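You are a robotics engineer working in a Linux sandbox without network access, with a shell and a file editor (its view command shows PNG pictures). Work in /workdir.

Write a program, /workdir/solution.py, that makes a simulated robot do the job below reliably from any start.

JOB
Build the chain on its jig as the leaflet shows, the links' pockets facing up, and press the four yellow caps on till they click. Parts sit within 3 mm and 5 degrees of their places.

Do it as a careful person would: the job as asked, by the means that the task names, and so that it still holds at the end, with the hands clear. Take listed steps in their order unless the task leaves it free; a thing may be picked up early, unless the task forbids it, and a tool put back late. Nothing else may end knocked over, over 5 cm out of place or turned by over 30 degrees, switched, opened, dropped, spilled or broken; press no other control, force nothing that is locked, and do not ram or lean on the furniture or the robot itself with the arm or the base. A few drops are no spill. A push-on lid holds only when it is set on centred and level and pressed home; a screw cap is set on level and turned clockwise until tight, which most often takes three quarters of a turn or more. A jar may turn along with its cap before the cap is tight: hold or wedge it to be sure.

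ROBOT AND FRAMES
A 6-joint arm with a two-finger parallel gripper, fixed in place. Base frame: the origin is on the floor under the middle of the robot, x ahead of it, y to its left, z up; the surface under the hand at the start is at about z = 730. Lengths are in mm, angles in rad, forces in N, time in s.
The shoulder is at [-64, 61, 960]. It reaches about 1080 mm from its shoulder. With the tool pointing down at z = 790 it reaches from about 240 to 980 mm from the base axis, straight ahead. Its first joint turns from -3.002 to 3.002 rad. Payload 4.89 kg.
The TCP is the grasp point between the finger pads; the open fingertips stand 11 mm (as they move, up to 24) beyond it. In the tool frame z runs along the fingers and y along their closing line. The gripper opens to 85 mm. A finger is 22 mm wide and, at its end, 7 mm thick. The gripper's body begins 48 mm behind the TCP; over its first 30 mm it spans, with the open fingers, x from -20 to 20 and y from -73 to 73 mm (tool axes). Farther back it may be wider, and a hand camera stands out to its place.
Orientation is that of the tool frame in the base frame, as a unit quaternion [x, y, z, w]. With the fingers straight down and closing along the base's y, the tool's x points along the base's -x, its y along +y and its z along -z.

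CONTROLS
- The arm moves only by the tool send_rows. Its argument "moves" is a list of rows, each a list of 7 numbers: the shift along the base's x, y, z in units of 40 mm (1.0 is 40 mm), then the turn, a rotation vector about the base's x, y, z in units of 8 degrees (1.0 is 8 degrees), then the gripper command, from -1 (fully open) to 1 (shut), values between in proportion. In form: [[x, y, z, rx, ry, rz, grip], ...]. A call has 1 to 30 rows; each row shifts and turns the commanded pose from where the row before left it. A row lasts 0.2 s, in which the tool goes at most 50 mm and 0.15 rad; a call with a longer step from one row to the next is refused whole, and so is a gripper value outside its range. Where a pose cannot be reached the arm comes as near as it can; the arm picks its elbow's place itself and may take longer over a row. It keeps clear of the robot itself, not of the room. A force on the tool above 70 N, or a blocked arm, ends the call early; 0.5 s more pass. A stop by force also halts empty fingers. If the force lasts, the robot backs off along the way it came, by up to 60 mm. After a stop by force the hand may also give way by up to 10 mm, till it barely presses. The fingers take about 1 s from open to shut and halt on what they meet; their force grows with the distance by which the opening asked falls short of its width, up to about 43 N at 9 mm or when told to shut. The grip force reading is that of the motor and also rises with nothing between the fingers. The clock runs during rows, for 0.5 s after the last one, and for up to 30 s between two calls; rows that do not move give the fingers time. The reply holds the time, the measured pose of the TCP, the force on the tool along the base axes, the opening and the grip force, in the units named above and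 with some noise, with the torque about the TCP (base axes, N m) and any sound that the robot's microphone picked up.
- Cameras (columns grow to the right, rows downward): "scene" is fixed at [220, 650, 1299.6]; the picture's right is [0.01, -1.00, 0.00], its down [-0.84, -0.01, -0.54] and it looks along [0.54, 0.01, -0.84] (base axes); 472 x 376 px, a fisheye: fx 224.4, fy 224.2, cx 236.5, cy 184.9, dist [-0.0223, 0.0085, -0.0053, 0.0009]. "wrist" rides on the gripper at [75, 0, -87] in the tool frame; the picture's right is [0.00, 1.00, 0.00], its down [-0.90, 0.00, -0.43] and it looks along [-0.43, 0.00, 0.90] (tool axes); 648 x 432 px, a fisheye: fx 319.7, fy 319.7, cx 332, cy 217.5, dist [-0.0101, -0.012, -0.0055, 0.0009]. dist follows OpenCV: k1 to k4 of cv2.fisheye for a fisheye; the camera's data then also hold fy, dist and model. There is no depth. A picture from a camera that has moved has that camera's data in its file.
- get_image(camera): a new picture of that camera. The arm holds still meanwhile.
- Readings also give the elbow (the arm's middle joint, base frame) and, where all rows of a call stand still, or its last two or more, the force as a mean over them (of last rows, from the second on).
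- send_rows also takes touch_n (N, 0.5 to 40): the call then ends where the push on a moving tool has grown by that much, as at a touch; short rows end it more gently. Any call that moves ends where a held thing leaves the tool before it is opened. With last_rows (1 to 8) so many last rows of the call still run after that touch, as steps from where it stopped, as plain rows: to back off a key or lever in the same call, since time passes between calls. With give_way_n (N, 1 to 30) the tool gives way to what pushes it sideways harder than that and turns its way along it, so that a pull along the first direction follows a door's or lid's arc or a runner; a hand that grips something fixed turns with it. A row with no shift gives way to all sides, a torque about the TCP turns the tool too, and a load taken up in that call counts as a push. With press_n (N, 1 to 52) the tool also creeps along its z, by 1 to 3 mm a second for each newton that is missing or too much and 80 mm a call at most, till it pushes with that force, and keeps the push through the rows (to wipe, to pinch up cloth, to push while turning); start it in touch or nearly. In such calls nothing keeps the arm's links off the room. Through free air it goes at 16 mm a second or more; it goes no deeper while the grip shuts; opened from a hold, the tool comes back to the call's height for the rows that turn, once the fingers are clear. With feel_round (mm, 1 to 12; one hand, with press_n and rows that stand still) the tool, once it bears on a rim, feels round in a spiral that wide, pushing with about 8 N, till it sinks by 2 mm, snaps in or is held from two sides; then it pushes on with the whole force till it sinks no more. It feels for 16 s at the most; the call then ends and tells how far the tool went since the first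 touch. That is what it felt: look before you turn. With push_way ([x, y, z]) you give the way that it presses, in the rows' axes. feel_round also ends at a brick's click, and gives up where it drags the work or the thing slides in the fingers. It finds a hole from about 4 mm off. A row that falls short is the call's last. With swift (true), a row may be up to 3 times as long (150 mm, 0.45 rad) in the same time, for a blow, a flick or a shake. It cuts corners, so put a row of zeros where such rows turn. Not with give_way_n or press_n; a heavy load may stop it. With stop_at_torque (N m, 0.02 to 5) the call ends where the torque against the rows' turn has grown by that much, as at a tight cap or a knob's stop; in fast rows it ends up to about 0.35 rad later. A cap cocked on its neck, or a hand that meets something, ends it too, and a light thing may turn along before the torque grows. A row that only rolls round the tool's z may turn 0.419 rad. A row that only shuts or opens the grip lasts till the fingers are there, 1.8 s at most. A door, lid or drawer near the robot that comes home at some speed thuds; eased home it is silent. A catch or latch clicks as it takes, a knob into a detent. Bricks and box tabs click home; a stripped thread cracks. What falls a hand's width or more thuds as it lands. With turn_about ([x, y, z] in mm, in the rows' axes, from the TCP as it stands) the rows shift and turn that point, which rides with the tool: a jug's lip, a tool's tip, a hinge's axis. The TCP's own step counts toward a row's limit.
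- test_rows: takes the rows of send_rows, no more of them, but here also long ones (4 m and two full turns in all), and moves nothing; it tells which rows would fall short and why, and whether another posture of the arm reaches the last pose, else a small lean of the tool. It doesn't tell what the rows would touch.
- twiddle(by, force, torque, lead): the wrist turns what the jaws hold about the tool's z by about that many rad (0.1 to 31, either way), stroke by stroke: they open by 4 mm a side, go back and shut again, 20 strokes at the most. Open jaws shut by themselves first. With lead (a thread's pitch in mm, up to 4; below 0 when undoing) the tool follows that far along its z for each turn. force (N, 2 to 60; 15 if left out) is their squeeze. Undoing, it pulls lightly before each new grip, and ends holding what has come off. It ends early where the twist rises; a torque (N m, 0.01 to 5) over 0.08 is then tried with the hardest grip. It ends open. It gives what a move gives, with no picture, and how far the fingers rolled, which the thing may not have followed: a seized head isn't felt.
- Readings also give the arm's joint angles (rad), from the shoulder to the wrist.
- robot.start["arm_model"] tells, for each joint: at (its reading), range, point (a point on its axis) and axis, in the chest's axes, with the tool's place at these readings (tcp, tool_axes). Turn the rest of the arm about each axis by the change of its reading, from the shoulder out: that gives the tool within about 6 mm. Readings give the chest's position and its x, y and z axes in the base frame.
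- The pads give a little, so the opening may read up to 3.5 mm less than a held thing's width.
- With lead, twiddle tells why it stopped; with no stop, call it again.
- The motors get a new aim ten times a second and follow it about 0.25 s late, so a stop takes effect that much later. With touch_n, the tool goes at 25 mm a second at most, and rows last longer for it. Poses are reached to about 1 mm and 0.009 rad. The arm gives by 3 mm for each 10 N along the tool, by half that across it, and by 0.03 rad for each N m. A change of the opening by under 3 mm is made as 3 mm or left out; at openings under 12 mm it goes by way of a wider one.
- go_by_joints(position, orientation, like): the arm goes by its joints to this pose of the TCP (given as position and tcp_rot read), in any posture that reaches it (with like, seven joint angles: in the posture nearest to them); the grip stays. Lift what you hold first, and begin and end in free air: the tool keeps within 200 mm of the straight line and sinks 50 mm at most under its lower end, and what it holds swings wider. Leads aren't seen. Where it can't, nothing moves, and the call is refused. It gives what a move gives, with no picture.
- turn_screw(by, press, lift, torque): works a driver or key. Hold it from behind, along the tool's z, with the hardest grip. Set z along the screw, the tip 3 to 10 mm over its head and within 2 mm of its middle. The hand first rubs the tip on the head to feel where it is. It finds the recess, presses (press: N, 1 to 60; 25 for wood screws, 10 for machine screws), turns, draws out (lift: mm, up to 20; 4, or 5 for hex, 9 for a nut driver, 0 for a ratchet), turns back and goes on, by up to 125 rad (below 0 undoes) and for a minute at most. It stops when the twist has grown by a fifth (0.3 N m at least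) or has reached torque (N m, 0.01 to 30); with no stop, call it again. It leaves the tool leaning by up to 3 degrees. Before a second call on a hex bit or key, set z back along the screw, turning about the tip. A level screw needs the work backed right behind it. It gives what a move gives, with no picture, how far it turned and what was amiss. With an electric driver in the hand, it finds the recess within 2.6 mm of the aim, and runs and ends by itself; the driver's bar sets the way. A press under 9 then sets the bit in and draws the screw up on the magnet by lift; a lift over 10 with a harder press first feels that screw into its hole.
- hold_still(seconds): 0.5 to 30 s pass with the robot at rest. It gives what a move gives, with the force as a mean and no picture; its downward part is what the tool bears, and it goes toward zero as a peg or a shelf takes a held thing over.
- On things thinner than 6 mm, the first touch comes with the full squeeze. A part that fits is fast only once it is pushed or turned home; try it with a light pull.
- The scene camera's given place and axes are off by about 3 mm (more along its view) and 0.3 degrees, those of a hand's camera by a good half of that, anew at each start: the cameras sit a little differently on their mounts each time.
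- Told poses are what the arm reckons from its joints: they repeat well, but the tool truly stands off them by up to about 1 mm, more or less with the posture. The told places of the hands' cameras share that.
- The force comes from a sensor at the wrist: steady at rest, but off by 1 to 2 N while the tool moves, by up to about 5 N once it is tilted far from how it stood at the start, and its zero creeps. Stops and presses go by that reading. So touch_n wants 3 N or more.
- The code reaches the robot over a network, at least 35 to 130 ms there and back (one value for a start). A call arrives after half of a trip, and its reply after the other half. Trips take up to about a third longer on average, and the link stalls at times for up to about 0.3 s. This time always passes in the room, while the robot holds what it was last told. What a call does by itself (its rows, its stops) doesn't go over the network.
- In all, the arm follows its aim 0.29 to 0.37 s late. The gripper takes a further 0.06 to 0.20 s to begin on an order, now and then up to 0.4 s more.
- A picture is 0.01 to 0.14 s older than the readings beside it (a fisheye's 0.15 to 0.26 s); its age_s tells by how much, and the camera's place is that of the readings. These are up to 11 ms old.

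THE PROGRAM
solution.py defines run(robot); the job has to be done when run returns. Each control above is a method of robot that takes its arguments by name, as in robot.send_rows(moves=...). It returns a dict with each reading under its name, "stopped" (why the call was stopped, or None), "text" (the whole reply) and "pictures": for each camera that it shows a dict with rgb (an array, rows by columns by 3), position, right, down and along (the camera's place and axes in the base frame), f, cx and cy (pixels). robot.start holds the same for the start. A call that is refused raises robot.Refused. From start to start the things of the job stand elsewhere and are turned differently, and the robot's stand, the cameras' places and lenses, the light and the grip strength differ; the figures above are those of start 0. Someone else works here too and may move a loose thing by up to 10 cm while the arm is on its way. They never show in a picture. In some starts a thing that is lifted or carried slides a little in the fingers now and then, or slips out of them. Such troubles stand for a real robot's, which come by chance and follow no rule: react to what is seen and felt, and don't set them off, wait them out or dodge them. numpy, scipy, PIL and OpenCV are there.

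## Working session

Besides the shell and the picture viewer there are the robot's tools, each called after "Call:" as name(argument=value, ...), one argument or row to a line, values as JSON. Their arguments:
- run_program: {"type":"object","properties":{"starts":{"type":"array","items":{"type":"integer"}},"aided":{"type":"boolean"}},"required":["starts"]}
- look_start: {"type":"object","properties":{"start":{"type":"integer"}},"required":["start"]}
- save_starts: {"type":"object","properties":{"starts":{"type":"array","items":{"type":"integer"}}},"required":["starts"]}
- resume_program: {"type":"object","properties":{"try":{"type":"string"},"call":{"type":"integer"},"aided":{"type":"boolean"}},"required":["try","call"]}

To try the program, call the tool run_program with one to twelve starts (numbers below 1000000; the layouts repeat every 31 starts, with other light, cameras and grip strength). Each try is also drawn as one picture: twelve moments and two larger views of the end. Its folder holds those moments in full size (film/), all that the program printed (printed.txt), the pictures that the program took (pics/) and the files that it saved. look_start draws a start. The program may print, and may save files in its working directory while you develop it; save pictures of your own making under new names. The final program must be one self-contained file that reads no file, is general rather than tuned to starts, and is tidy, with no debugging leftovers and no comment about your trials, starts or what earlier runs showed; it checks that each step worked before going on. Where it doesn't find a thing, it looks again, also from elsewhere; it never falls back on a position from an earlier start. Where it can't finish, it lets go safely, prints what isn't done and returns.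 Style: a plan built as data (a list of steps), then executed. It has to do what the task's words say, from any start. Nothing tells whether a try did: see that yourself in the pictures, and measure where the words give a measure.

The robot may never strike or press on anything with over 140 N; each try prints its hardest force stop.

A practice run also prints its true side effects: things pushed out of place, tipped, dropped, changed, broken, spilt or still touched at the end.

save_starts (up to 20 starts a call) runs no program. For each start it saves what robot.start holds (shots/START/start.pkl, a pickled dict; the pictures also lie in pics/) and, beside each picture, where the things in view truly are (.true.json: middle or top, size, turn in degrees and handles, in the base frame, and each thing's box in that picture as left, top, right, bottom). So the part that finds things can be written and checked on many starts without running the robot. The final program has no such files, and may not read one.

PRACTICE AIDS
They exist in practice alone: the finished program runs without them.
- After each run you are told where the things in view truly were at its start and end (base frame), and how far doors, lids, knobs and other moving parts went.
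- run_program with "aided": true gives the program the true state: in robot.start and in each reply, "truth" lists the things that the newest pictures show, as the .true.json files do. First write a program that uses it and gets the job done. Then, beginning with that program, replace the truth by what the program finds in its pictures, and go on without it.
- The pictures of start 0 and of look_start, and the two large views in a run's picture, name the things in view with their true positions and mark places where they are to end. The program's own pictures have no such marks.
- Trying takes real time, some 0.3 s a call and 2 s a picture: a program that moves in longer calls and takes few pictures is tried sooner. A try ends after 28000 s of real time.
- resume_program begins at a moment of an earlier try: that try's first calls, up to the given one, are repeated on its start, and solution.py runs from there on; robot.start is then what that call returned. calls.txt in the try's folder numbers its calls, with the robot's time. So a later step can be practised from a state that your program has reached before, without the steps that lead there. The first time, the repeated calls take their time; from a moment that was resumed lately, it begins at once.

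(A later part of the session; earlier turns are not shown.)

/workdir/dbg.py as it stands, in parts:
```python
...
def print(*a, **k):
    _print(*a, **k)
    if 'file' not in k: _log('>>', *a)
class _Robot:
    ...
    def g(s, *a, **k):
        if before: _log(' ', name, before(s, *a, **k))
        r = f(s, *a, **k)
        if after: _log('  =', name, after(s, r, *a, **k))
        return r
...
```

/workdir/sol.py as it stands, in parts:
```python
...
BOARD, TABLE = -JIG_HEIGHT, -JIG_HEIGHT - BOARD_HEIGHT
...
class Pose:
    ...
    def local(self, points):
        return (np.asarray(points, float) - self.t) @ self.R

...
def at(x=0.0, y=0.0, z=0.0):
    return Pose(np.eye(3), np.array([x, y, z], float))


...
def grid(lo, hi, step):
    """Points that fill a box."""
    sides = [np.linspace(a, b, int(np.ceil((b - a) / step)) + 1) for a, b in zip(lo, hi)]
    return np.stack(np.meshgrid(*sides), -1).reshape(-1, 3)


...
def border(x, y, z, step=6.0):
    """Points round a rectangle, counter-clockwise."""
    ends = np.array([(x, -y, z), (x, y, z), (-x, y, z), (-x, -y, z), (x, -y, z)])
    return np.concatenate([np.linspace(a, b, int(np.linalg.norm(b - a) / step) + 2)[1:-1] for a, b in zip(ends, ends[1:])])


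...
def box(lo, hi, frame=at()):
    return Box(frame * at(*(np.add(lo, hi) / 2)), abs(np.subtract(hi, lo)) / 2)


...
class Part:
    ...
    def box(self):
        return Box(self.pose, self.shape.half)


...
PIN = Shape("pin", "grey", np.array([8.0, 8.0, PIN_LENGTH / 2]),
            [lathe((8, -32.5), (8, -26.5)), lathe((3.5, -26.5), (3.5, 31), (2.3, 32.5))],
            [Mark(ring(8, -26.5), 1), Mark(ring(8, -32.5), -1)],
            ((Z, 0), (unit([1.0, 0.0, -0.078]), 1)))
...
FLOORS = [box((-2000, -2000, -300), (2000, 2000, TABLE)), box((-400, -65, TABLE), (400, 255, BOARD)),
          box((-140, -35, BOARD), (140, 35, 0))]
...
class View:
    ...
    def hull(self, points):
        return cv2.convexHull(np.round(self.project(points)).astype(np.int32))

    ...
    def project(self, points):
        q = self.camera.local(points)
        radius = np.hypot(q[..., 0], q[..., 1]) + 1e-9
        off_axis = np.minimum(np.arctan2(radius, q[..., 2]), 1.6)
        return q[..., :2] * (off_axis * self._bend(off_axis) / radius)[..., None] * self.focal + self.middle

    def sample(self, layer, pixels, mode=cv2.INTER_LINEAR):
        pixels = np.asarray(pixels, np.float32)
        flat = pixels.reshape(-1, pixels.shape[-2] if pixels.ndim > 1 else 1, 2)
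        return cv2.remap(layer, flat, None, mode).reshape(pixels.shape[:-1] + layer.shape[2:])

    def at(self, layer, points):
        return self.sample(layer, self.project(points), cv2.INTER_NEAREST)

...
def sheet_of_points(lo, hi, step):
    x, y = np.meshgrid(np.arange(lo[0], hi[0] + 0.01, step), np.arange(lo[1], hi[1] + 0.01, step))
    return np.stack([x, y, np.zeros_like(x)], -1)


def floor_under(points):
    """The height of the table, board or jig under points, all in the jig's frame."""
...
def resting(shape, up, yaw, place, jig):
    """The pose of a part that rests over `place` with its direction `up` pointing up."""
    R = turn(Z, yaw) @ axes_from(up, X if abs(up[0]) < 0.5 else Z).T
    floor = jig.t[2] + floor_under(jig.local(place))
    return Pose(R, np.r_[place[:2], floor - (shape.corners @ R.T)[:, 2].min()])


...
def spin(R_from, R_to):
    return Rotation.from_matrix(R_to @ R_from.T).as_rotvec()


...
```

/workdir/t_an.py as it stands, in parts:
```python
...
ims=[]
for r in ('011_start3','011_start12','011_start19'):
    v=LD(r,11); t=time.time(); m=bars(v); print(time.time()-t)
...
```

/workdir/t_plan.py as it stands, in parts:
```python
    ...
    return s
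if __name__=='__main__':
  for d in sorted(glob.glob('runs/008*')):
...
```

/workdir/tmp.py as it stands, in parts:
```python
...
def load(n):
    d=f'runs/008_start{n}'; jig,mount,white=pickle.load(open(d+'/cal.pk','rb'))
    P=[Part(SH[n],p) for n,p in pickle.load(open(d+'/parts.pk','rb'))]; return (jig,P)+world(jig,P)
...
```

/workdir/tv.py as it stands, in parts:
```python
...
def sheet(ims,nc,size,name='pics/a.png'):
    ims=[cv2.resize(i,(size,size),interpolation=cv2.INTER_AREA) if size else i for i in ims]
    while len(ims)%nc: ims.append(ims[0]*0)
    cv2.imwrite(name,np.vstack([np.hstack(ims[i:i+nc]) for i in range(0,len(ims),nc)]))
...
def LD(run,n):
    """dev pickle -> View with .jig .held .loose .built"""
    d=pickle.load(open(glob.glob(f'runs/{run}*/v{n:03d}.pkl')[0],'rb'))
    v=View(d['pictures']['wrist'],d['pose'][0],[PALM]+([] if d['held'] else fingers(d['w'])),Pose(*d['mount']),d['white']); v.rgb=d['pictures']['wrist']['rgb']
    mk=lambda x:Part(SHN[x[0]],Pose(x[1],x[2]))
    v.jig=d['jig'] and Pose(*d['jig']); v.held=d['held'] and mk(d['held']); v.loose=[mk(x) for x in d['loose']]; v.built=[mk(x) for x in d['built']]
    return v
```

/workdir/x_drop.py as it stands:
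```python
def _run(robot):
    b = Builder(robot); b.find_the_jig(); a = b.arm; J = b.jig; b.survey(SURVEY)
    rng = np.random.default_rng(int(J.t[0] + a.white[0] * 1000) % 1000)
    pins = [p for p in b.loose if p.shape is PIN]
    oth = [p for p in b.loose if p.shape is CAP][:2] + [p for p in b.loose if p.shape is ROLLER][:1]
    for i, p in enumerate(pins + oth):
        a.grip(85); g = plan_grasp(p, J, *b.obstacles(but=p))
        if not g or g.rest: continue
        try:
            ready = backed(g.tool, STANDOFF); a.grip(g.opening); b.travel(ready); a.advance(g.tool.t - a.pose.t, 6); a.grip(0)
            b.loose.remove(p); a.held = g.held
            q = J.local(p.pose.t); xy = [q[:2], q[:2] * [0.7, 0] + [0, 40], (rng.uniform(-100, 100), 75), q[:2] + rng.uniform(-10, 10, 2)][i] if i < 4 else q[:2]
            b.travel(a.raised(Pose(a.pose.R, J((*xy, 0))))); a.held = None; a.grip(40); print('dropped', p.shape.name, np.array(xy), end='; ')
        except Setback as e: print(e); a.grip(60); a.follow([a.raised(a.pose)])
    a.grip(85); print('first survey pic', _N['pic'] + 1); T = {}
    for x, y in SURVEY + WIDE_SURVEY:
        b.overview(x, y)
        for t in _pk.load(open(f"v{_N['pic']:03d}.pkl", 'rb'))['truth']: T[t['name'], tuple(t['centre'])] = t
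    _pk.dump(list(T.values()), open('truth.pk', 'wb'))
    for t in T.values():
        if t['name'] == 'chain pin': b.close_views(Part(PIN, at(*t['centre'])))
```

View /workdir/pics/a.png

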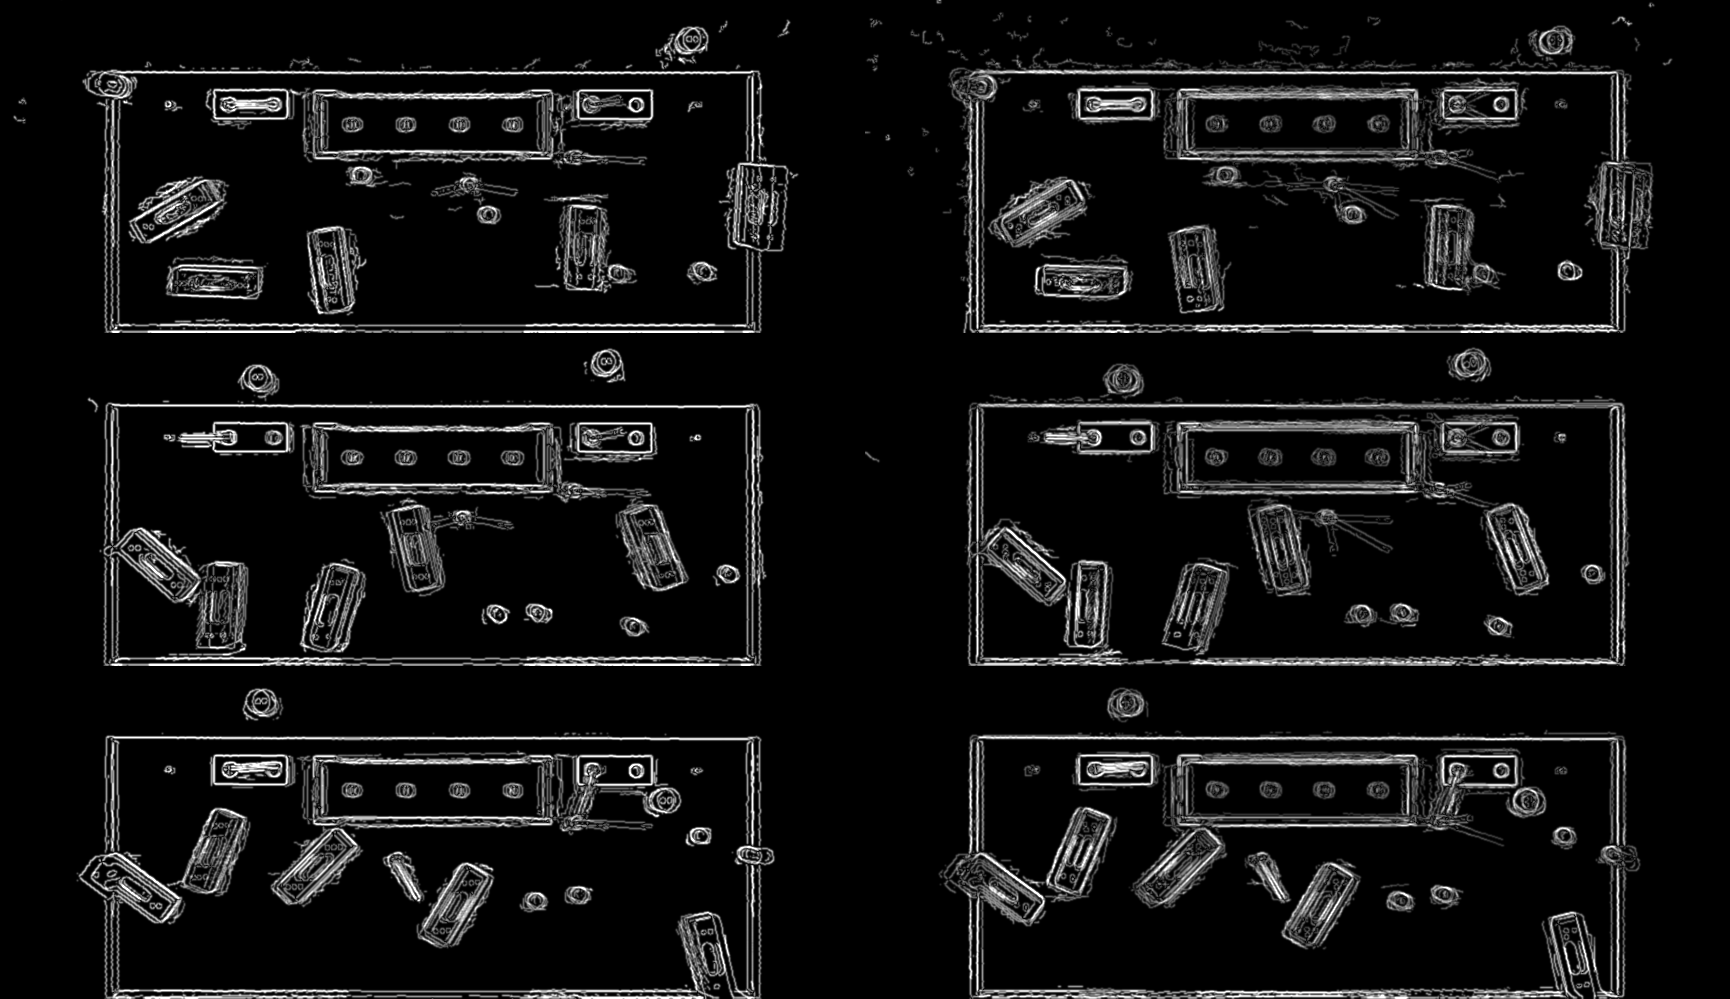

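```bash
cd /workdir && cat > t_pin.py <<'E'
from tv import *
import time,sys
np.set_printoptions(precision=1,suppress=True,linewidth=200)
TRAYS=[box((s*184,-43,BOARD),(s*271,-7,BOARD+6.5)) for s in (1,-1)]
BR=[box((side * a, c, BOARD), (side * b, d, BOARD + height)) for side in (1, -1) for a, b, c, d, height in ((118, 149, -44, 44, 16),(330, 340, -30, -20, 16))]
def patch(view,points): return cv2.fillConvexPoly(np.zeros_like(view.clear),view.hull(points),1)
def strays(view,jig):
    usual=cv2.medianBlur(view.image.clip(0,255).astype(np.uint8),21).astype(np.float32)
    known=cv2.dilate(np.uint8(sum(view.masks.values())>0),np.ones((7,7),np.uint8))
    for piece in BR+FLOORS[2:]+TRAYS:
        known|=patch(view,(jig*piece.pose)(grid(-piece.half-1,piece.half+1,20)))
    for piece in FLOORS[2:]+TRAYS:
        top=patch(view,(jig*piece.pose)(border(*(piece.half-(2,2,0)))))&view.clear>0
        known[top]=0
        if piece.half[0]<100 and top.any(): usual[top]=np.percentile(view.image[top],75,axis=0)
    d=view.image-usual; g=d.mean(2); m=np.sqrt(g**2+3*((d-g[...,None])**2).sum(2))/(usual.mean(2)+25)
    seen=np.float32(view.clear&(1-known))
    return np.float32(np.clip((m-0.05)/0.08,0,1)*seen),seen
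def cands(views,jig,lo=(-540,-280),hi=(540,260),n=24):
    step=2.0
    points=sheet_of_points(lo,hi,step); 
    fl=floor_under(points); hold=(abs(abs(points[...,0])-227.5)<43.5)&(abs(points[...,1]+25)<18)
    points[...,2]=cv2.GaussianBlur(fl+4*hold,(0,0),2)+5.5
    S=[np.dstack(strays(v,jig)) for v in views]
    def votes(h):
        s=sum(v.at(m,jig(points+h*Z)) for v,m in zip(views,S)); return (s[...,0]+0.15)/(s[...,1]+0.5)
    V=votes(0)
    att=[(Z,0)]+[(PIN.rests[1][0],y) for y in range(0,360,10)]
    sc=[0.5*cv2.GaussianBlur(V,(0,0),2)+0.5*np.mean([cv2.GaussianBlur(votes(h),(0,0),0.7) for h in (12,24,36,48)],0)-0.5*cv2.GaussianBlur(V,(0,0),8)]
    pt=sheet_of_points((-44,-44),(44,44),step)@jig.R.T
    for up,yaw in att[1:]:
        q=pt@resting(PIN,up,yaw,jig.t,jig).R; r=abs(q[...,1]); z=q[...,2]
        inside=(abs(z)<32.5)&(r<np.where(z<-26,8,3.5)); around=(abs(z)<42)&(r<14)&~inside
        sc.append(cv2.filter2D(V,-1,inside/inside.sum()-around/around.sum(),borderType=cv2.BORDER_REPLICATE))
    sc=np.array(sc); best=sc.max(0); which=sc.argmax(0); out=[]
    for _ in range(n):
        _,s,_,(c,r)=cv2.minMaxLoc(best); out.append((s,att[which[r,c]],jig(points[r,c])))
        cv2.circle(best,(c,r),5,0,-1)
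    return out,V
if __name__=='__main__':
  ims=[]
  for r in ('011_start3','011_start12','011_start19'):
    T=[t for t in pickle.load(open(f'runs/{r}/truth.pk','rb')) if t['name']=='chain pin']
    for ns in ((10,11,12),range(13,19)):
        vs=[LD(r,n) for n in ns]; t0=time.time(); C,field=cands(vs,vs[0].jig); print(r,ns,round(time.time()-t0,1),'last score %.3f'%C[-1][0])
        for t in T:
            m=[(i,round(c[0],2),c[1][1] if c[1][0][2]<.5 else 'up',c[2][:2]-t['centre'][:2]) for i,c in enumerate(C) if np.linalg.norm(c[2][:2]-t['centre'][:2])<10]
            print('  ',t['tilt'],t['yaw'],m)
        ims.append(cv2.resize(np.uint8(np.clip(field*255,0,255))[70:],None,fx=1.5,fy=1.5))
  sheet(ims,2,None)
E
python3 t_pin.py
```

```text
011_start3 (10, 11, 12) 2.0 last score 0.427
   0 -45.0 [(0, 0.74, 'up', array([-0.2, -0.8])), (8, 0.56, 'up', array([-5.9,  7.7]))]
   90 -135.0 [(7, 0.57, 'up', array([3.5, 0.5])), (10, 0.52, 'up', array([-5. ,  6.2]))]
   0 -46.0 [(3, 0.62, 'up', array([ 1.5, -2.8])), (14, 0.46, 'up', array([-4.2,  5.7]))]
   0 -44.0 [(1, 0.74, 'up', array([ 2. , -0.2])), (5, 0.6, 'up', array([-6.5,  5.5]))]
011_start3 range(13, 19) 2.2 last score 0.444
   0 -45.0 [(0, 0.77, 'up', array([-0.2, -0.8])), (8, 0.51, 'up', array([-8.7,  4.9]))]
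   90 -135.0 [(4, 0.55, 140, array([-0.7, -0.9]))]
   0 -46.0 [(2, 0.66, 'up', array([ 0.1, -1.4]))]
   0 -44.0 [(1, 0.73, 'up', array([ 2. , -0.2])), (3, 0.64, 'up', array([-6.5,  5.5]))]
011_start12 (10, 11, 12) 1.8 last score 0.453
   0 -45.0 [(1, 0.72, 'up', array([ 1.9, -1.5])), (7, 0.58, 'up', array([-3.8,  7. ]))]
   100 78.0 [(5, 0.6, 'up', array([4.9, 3.1]))]
   0 -45.0 [(2, 0.64, 'up', array([ 1.9, -0.4])), (12, 0.49, 'up', array([-6.6,  5.3]))]
   0 -32.0 [(0, 0.73, 'up', array([1.7, 1.2])), (9, 0.54, 'up', array([-6.8,  6.9]))]
011_start12 range(13, 19) 2.3 last score 0.467
   0 -45.0 [(0, 0.77, 'up', array([ 0.5, -0.1])), (4, 0.53, 'up', array([-8. ,  5.6]))]
   100 78.0 [(23, 0.47, 130, array([ 3.5, -1.1]))]
   0 -45.0 [(2, 0.67, 'up', array([ 1.9, -0.4]))]
   0 -32.0 [(1, 0.67, 'up', array([-1.2,  1.2])), (3, 0.61, 'up', array([ 7.3, -4.4]))]
011_start19 (10, 11, 12) 1.8 last score 0.472
   95 -77.0 [(9, 0.51, 20, array([ 0.5, -1.1]))]
   90 41.0 [(3, 0.58, 'up', array([3.5, 0.1]))]
   90 -25.0 []
   0 -45.0 [(0, 0.68, 'up', array([-0.4, -1.6])), (4, 0.57, 'up', array([-6.1,  6.9]))]
011_start19 range(13, 19) 2.2 last score 0.442
   95 -77.0 [(4, 0.5, 20, array([-0.9, -2.5]))]
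   90 41.0 []
   90 -25.0 []
   0 -45.0 [(0, 0.63, 'up', array([-4.6,  2.6])), (1, 0.59, 'up', array([ 3.8, -3.1]))]
```

View /workdir/pics/a.png

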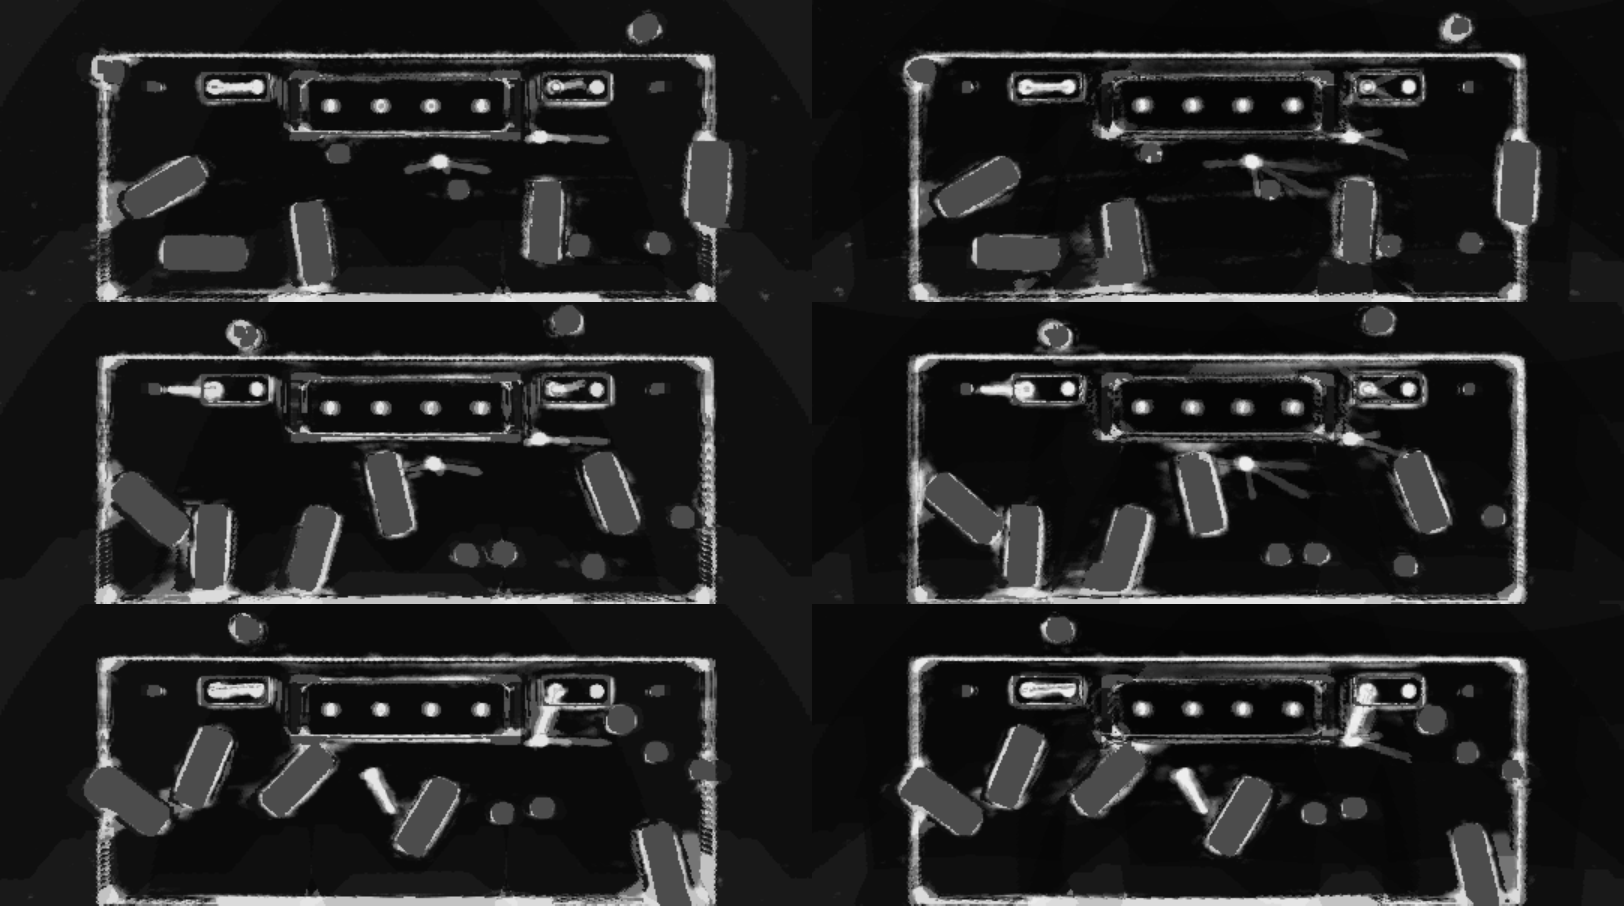

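```bash
cd /workdir && cat > t_pin.py <<'E'
from tv import *
import time,sys
np.set_printoptions(precision=1,suppress=True,linewidth=200)
TRAYS=[box((s*184,-43,BOARD),(s*271,-7,BOARD+6.5)) for s in (1,-1)]
def floor2(points,floors):
    height = np.full(np.shape(points)[:-1], TABLE)
    for floor in floors:
        inside = (abs(floor.pose.local(points))[..., :2] <= floor.half[:2]).all(-1)
        height = np.where(inside, floor.pose.t[2] + floor.half[2], height)
    return height
def cands(views,jig,lo=(-540,-280),hi=(540,250),n=14):
    step=2.0
    points=sheet_of_points(lo,hi,step); fl=floor2(points,FLOORS+TRAYS)
    points[...,2]=cv2.GaussianBlur(fl,(0,0),1)+4
    level=cv2.morphologyEx(fl,cv2.MORPH_GRADIENT,np.ones((5,5)))==0
    tray=fl==BOARD+6.5
    votes=voters=0
    for view in views:
        px=view.project(jig(points))
        plan=view.sample(view.image,px); seen=view.sample(view.clear&~cv2.dilate(np.uint8(sum(view.masks.values())>0),np.ones((5,5))),px,cv2.INTER_NEAREST)*level
        usual=np.float32(cv2.medianBlur(np.uint8(plan),17))
        if (tray*seen).any(): usual[tray]=np.percentile(plan[tray*seen>0],70,axis=0)
        d=np.log((plan+25)/(usual+25)); g=d.mean(2)
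        m=np.sqrt(np.maximum(g,-0.3*g)**2+3*((d-g[...,None])**2).sum(2))
        votes=votes+np.clip(m/0.07-0.5,0,1)*seen; voters=voters+seen
    V=np.float32((votes+0.1)/(voters+0.5))
    out=[]
    pt=sheet_of_points((-44,-44),(44,44),step)@jig.R.T
    for up,yaws in ((Z,[0]),(PIN.rests[1][0],range(0,360,10))):
        sc=[]
        for yaw in yaws:
            R=resting(PIN,up,yaw,jig.t,jig).R
            T=np.zeros(pt.shape[:2],np.uint8)
            for solid in PIN.solids: cv2.fillConvexPoly(T,cv2.convexHull(np.int32(np.round((solid@R.T@jig.R)[:,:2]/step+22))),1)
            A=cv2.dilate(T,np.ones((9,9)))-T
            sc.append(cv2.filter2D(V,-1,T/T.sum()-0.7*A/A.sum()))
        sc=np.array(sc); best=sc.max(0); which=sc.argmax(0)
        for _ in range(n):
            _,s,_,(c,r)=cv2.minMaxLoc(best); out.append((s,(up,yaws[which[r,c]]),jig(points[r,c])))
            cv2.circle(best,(c,r),5,0,-1)
    return out,V
if __name__=='__main__':
  ims=[]
  for r in ('011_start3','011_start12','011_start19'):
    T=[t for t in pickle.load(open(f'runs/{r}/truth.pk','rb')) if t['name']=='chain pin']
    for ns in ((10,11,12),range(13,19)):
        vs=[LD(r,n) for n in ns]; t0=time.time(); C,field=cands(vs,vs[0].jig); print(r,ns,round(time.time()-t0,1),'last score %.2f %.2f'%(C[13][0],C[-1][0]))
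        for t in T:
            m=[(i%14,round(c[0],2),c[1][1] if c[1][0][2]<.5 else 'up',c[2][:2]-t['centre'][:2]) for i,c in enumerate(C) if np.linalg.norm(c[2][:2]-t['centre'][:2])<12 and (i<14)==(t['tilt']==0)]
            print('  ',t['tilt'],t['yaw'],m)
        ims.append(cv2.resize(np.uint8(np.clip(field*255,0,255))[70:],None,fx=1.5,fy=1.5))
  sheet(ims,2,None)
E
python3 t_pin.py
```

```text
011_start3 (10, 11, 12) 1.8 last score 0.41 0.44
   0 -45.0 [(0, 0.72, 'up', array([-0.2, -0.8]))]
   90 -135.0 [(12, 0.46, 130, array([0.7, 0.5]))]
   0 -46.0 []
   0 -44.0 [(2, 0.65, 'up', array([ 2. , -0.2]))]
011_start3 range(13, 19) 1.8 last score 0.42 0.43
   0 -45.0 [(0, 0.74, 'up', array([1.2, 0.6]))]
   90 -135.0 []
   0 -46.0 []
   0 -44.0 [(6, 0.6, 'up', array([-0.9, -0.2])), (11, 0.43, 'up', array([ 7.6, -5.8]))]
011_start12 (10, 11, 12) 1.6 last score 0.40 0.45
   0 -45.0 [(0, 0.74, 'up', array([1.9, 1.4]))]
   100 78.0 [(0, 0.51, 140, array([2.1, 0.3]))]
   0 -45.0 [(10, 0.45, 'up', array([-0.9,  2.5]))]
   0 -32.0 [(1, 0.7, 'up', array([1.7, 1.2]))]
011_start12 range(13, 19) 1.8 last score 0.45 0.45
   0 -45.0 [(0, 0.75, 'up', array([1.9, 1.4]))]
   100 78.0 [(3, 0.52, 140, array([3.5, 1.7]))]
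   0 -45.0 []
   0 -32.0 [(2, 0.67, 'up', array([1.7, 1.2]))]
011_start19 (10, 11, 12) 1.6 last score 0.47 0.49
   95 -77.0 [(0, 0.64, 10, array([-0.9,  0.4])), (4, 0.52, 200, array([-10.8,  -3.9])), (7, 0.51, 10, array([10.4,  3.2]))]
   90 41.0 [(1, 0.54, 140, array([-2.2,  3. ]))]
   90 -25.0 []
   0 -45.0 [(7, 0.59, 'up', array([-0.4, -1.6]))]
011_start19 range(13, 19) 2.0 last score 0.49 0.47
   95 -77.0 [(0, 0.65, 10, array([-0.9,  0.4])), (4, 0.53, 10, array([10.4,  3.2])), (5, 0.51, 200, array([-10.8,  -3.9]))]
   90 41.0 [(12, 0.47, 140, array([-2.2,  3. ]))]
   90 -25.0 []
   0 -45.0 []
```

View /workdir/pics/a.png

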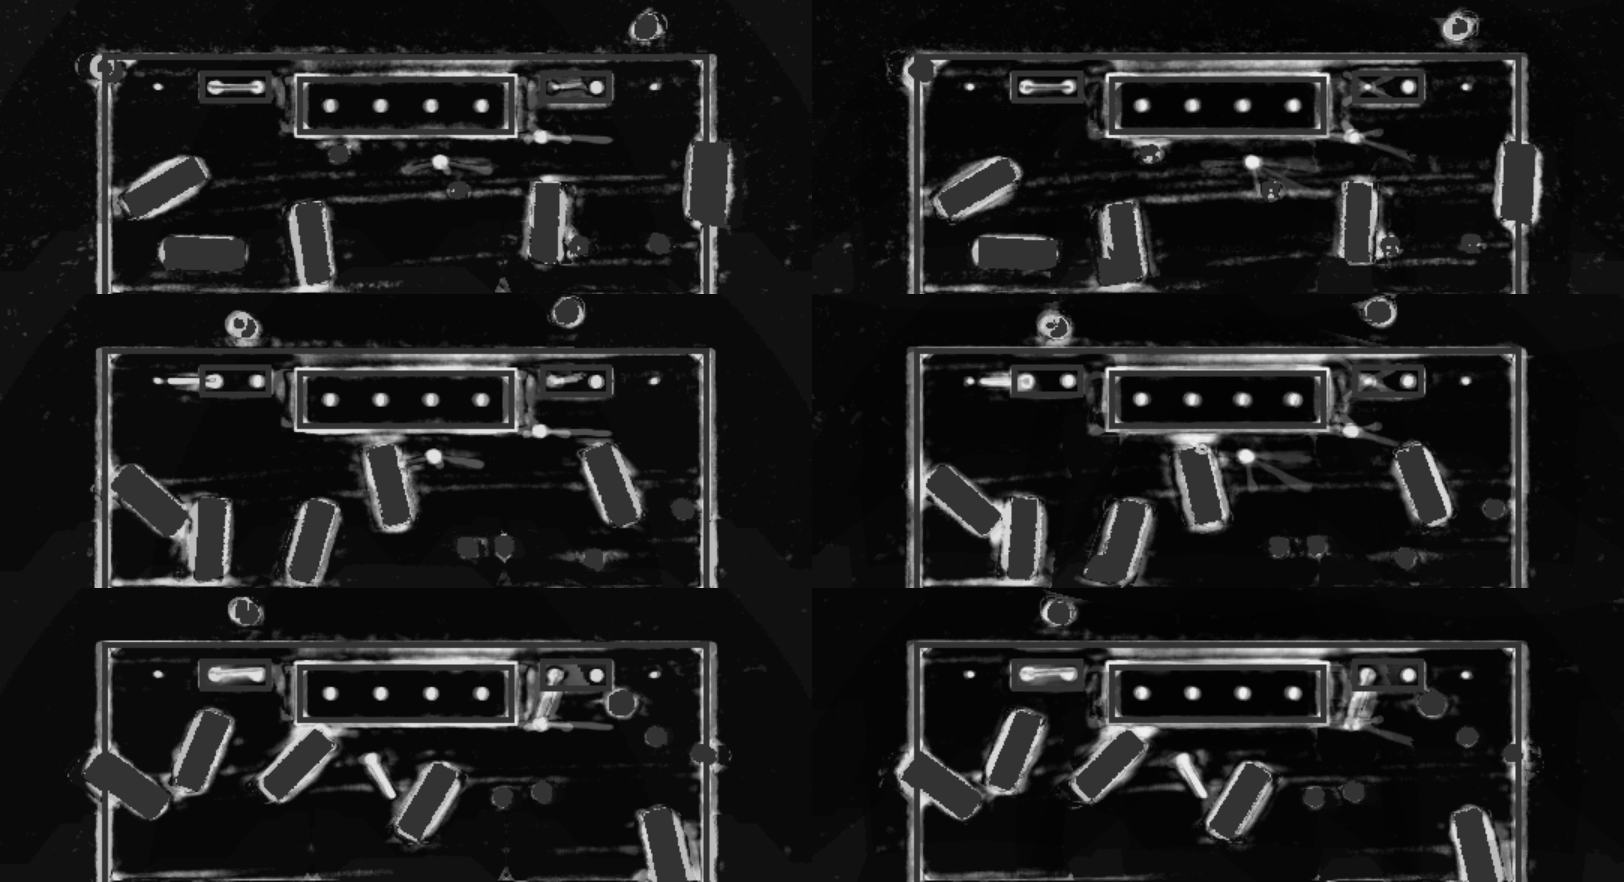

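```bash
cd /workdir && cat > t_pin.py <<'E'
from tv import *
import time,sys
np.set_printoptions(precision=1,suppress=True,linewidth=200)
TRAYS=[box((s*184,-43,BOARD),(s*271,-7,BOARD+6.5)) for s in (1,-1)]
BR=[box((side * a, c, BOARD), (side * b, d, BOARD + height)) for side in (1, -1) for a, b, c, d, height in ((118, 149, -44, 44, 16),(330, 340, -30, -20, 16))]
def floor2(points,floors):
    height = np.full(np.shape(points)[:-1], TABLE)
    for floor in floors:
        inside = (abs(floor.pose.local(points))[..., :2] <= floor.half[:2]).all(-1)
        height = np.where(inside, floor.pose.t[2] + floor.half[2], height)
    return height
def strays(view,jig):
    labels=np.ones_like(view.clear)
    for n,piece in [(2,FLOORS[1])]+[(0,b) for b in BR]+[(3,FLOORS[2]),(4,TRAYS[0]),(5,TRAYS[1])]:
        x,y,z=piece.half
        for label,rim in [(0,border(x+3,y+3,h)) for h in np.linspace(-z,z,4)]+[(n,border(x-3,y-3,z))]:
            cv2.fillPoly(labels,[np.int32(np.round(view.project((jig*piece.pose)(rim))))],label)
    labels*=view.clear&~cv2.dilate(np.uint8(sum(view.masks.values())>0),np.ones((5,5)))
    logs=np.log(view.image+25); d=np.zeros_like(logs)
    for n in range(1,6):
        here=np.float32(labels==n)[...,None]
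        d+=here*(logs-cv2.blur(logs*here,(41,41))/(cv2.blur(here,(41,41))[...,None]+1e-6))
    g=d.mean(2); m=np.sqrt(np.where(labels>2,g,np.maximum(g,0)*0.7)**2+6*((d-g[...,None])**2).sum(2))
    return np.dstack([np.clip(m/0.08-0.6,0,1),labels>0]).astype(np.float32)
def cands(views,jig,lo=(-540,-280),hi=(540,250),n=14):
    step=2.0
    points=sheet_of_points(lo,hi,step); fl=floor2(points,FLOORS+TRAYS)
    points[...,2]=cv2.GaussianBlur(fl,(0,0),2)+4.5
    S=[strays(v,jig) for v in views]
    def votes(h):
        s=sum(v.at(m,jig(points+h*Z)) for v,m in zip(views,S)); return (s[...,0]+0.1)/(s[...,1]+0.5)
    V=votes(0)
    out=[]
    pt=sheet_of_points((-44,-44),(44,44),step)@jig.R.T
    for up,yaws in ((Z,[0]),(PIN.rests[1][0],range(0,360,10))):
        sc=[]
        for yaw in yaws:
            R=resting(PIN,up,yaw,jig.t,jig).R
            T=np.zeros(pt.shape[:2],np.uint8)
            for solid in PIN.solids: cv2.fillConvexPoly(T,cv2.convexHull(np.int32(np.round((solid@R.T@jig.R)[:,:2]/step+22))),1)
            A=cv2.dilate(T,np.ones((9,9)))-T
            sc.append(cv2.filter2D(V,-1,T/T.sum()-0.5*A/A.sum()))
        if up is Z: sc[0]=0.5*sc[0]+0.5*np.mean([cv2.blur(votes(h),(2,2)) for h in (16,28,40,52)],0)
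        sc=np.array(sc); best=sc.max(0); which=sc.argmax(0)
        for _ in range(n):
            _,s,_,(c,r)=cv2.minMaxLoc(best); out.append((s,(up,yaws[which[r,c]]),jig(points[r,c])))
            cv2.circle(best,(c,r),5,0,-1)
    return out,V
if __name__=='__main__':
  ims=[]
  for r in ('011_start3','011_start12','011_start19'):
    T=[t for t in pickle.load(open(f'runs/{r}/truth.pk','rb')) if t['name']=='chain pin']
    for ns in ((10,11,12),range(13,19)):
        vs=[LD(r,n) for n in ns]; t0=time.time(); C,field=cands(vs,vs[0].jig); print(r,ns,round(time.time()-t0,1),'last score %.2f %.2f'%(C[13][0],C[-1][0]))
        for t in T:
            m=[(i%14,round(c[0],2),c[1][1] if c[1][0][2]<.5 else 'up',c[2][:2]-t['centre'][:2]) for i,c in enumerate(C) if np.linalg.norm(c[2][:2]-t['centre'][:2])<12 and (i<14)==(t['tilt']==0)]
            print('  ',t['tilt'],t['yaw'],m)
        ims.append(cv2.resize(np.uint8(np.clip(field*255,0,255))[70:],None,fx=1.5,fy=1.5))
  sheet(ims,2,None)
E
python3 t_pin.py
```

```text
Traceback (most recent call last):
  File "/workdir/t_pin.py", line 54, in <module>
    vs=[LD(r,n) for n in ns]; t0=time.time(); C,field=cands(vs,vs[0].jig); print(r,ns,round(time.time()-t0,1),'last score %.2f %.2f'%(C[13][0],C[-1][0]))
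                                                      ~~~~~^^^^^^^^^^^^^^
  File "/workdir/t_pin.py", line 29, in cands
    S=[strays(v,jig) for v in views]
       ~~~~~~^^^^^^^
  File "/workdir/t_pin.py", line 17, in strays
    cv2.fillPoly(labels,[np.int32(np.round(view.project((jig*piece.pose)(rim))))],label)
    ~~~~~~~~~~~~^^^^^^^^^^^^^^^^^^^^^^^^^^^^^^^^^^^^^^^^^^^^^^^^^^^^^^^^^^^^^^^^^^^^^^^^
cv2.error: OpenCV(4.12.0) /io/opencv/modules/imgproc/src/drawing.cpp:2426: error: (-215:Assertion failed) p.checkVector(2, CV_32S) > 0 in function 'fillPoly'
```

View /workdir/pics/a.png

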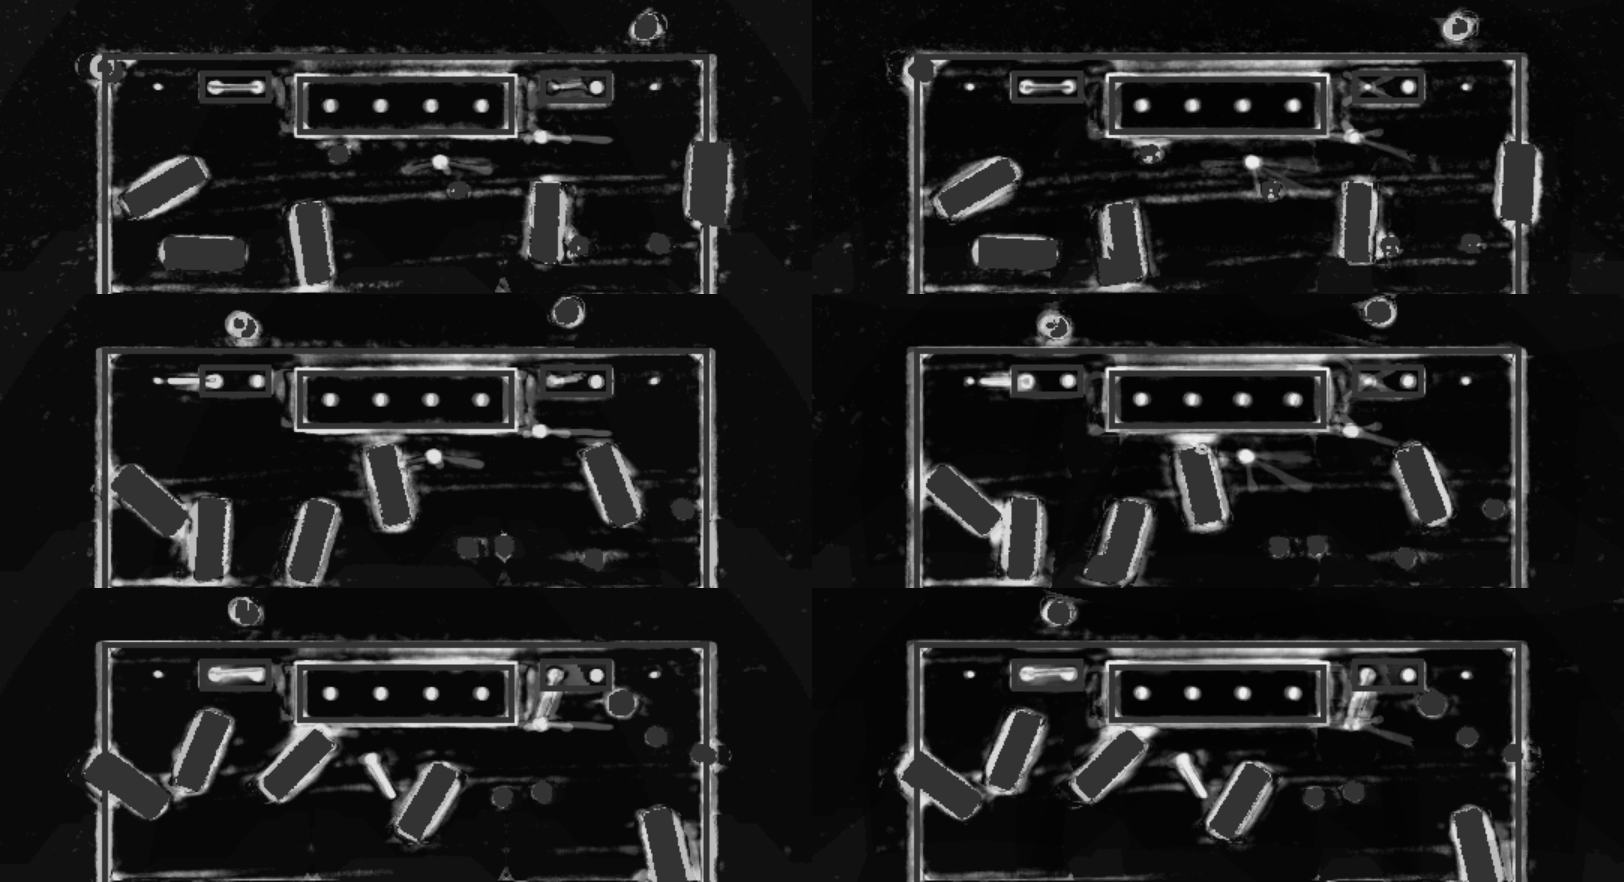

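```bash
cd /workdir && sed -i 's/((118, 149, -44, 44, 16),(330, 340, -30, -20, 16))/((118, 149, -44, 44, 16),)/' t_pin.py && python3 t_pin.py && python3 -c "
import cv2; i=cv2.imread('pics/a.png'); cv2.imwrite('pics/a.png',cv2.resize(i,None,fx=.75,fy=.75,interpolation=cv2.INTER_AREA))"
```

```text
011_start3 (10, 11, 12) 2.1 last score 0.52 0.42
   0 -45.0 [(6, 0.54, 'up', array([ 2.6, -0.8]))]
   90 -135.0 []
   0 -46.0 [(3, 0.57, 'up', array([ 4.3, -2.8]))]
   0 -44.0 [(13, 0.52, 'up', array([0.6, 1.3]))]
011_start3 range(13, 19) 2.3 last score 0.49 0.40
   0 -45.0 [(0, 0.6, 'up', array([1.2, 0.6]))]
   90 -135.0 [(1, 0.53, 310, array([-10.6,  -5.1])), (3, 0.48, 320, array([ 4.9, 10.4]))]
   0 -46.0 [(1, 0.6, 'up', array([ 2.9, -1.4]))]
   0 -44.0 [(10, 0.5, 'up', array([ 2. , -0.2]))]
011_start12 (10, 11, 12) 1.9 last score 0.52 0.41
   0 -45.0 [(0, 0.71, 'up', array([1.9, 1.4]))]
   100 78.0 [(0, 0.52, 140, array([2.1, 0.3])), (2, 0.48, 130, array([-6.4,  6. ]))]
   0 -45.0 [(4, 0.62, 'up', array([ 1.9, -0.4]))]
   0 -32.0 [(1, 0.7, 'up', array([1.7, 1.2]))]
011_start12 range(13, 19) 2.4 last score 0.47 0.43
   0 -45.0 [(0, 0.72, 'up', array([1.9, 1.4]))]
   100 78.0 [(1, 0.5, 130, array([ 0.7, -1.1])), (10, 0.44, 130, array([-7.8,  7.4]))]
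   0 -45.0 [(1, 0.65, 'up', array([ 1.9, -0.4])), (8, 0.54, 'up', array([-10.8,   1.1])), (11, 0.49, 'up', array([-0.9, 10.9]))]
   0 -32.0 [(2, 0.59, 'up', array([1.7, 1.2]))]
011_start19 (10, 11, 12) 1.9 last score 0.52 0.44
   95 -77.0 [(0, 0.58, 10, array([2. , 0.4])), (4, 0.49, 200, array([-8. , -3.9]))]
   90 41.0 [(7, 0.47, 160, array([ 4.9, -7. ])), (13, 0.44, 310, array([-7.8, -2.7]))]
   90 -25.0 [(8, 0.46, 50, array([-3.1, -7. ]))]
   0 -45.0 [(11, 0.53, 'up', array([ 1. , -3.1]))]
011_start19 range(13, 19) 2.4 last score 0.49 0.44
   95 -77.0 [(0, 0.63, 10, array([2. , 0.4])), (5, 0.5, 190, array([-10.8,  -1. ]))]
   90 41.0 [(7, 0.47, 300, array([-7.8,  8.6])), (9, 0.47, 130, array([ 0.7, -2.7]))]
   90 -25.0 []
   0 -45.0 [(3, 0.52, 'up', array([ 3.8, -5.9]))]
```

View /workdir/pics/a.png

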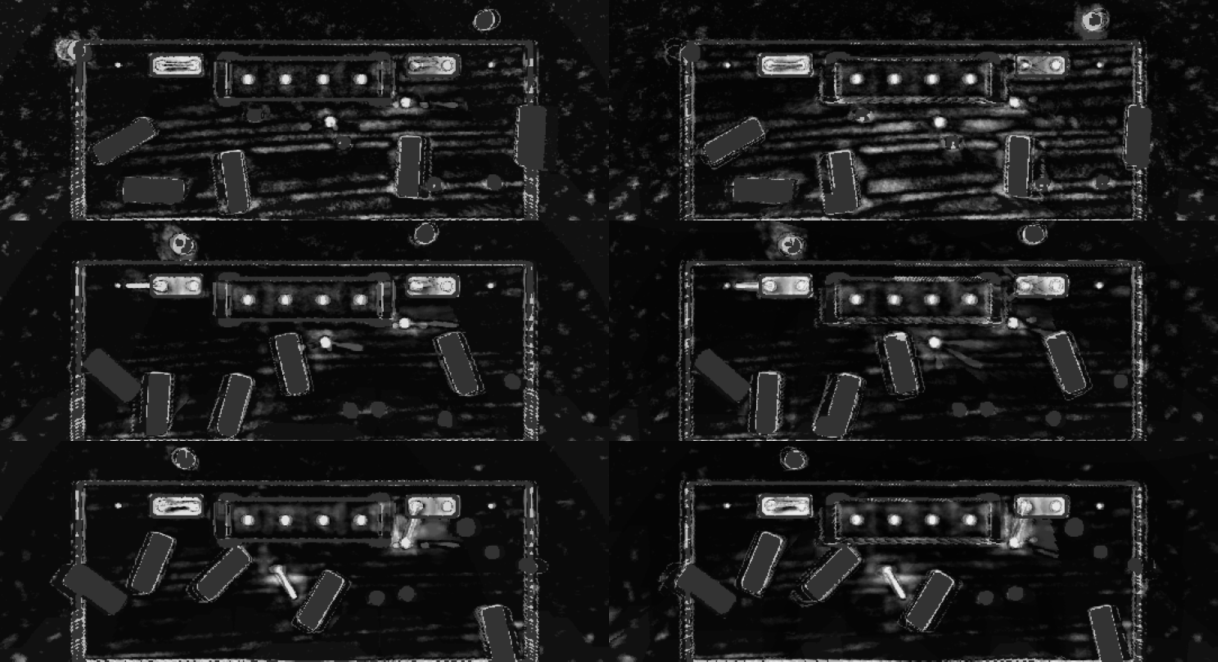

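```bash
cd /workdir && cat > t_an.py <<'E'
from tv import *
ims=[]
for r in ('011_start3','011_start12','011_start19'):
  for n in (7,9):
    a,b=LD(r,n),LD(r,n+3)
    print(np.abs(a.camera.t-b.camera.t).round(2),np.degrees(np.linalg.norm(spin(a.camera.R,b.camera.R))).round(2))
    d=np.log((b.image+25)/(a.image+25)); d-=np.median(d[a.clear>0],0)
    m=np.linalg.norm(d,axis=2)
    col=cv2.dilate(np.uint8(sum(a.masks.values())+sum(b.masks.values())>0),np.ones((5,5),np.uint8))
    ims+= [cv2.cvtColor(np.uint8(np.clip(m/0.3,0,1)*255*a.clear*(1-col)),cv2.COLOR_GRAY2BGR)[:330]]
sheet(ims,2,None)
E
python3 t_an.py
```

```text
[0.56 0.61 1.74] 0.3
[1.27 0.02 0.36] 0.47
[1.11 0.48 0.11] 0.64
[0.64 0.74 0.3 ] 0.56
[0.92 0.62 0.01] 0.39
[0.63 0.2  0.22] 0.24
```

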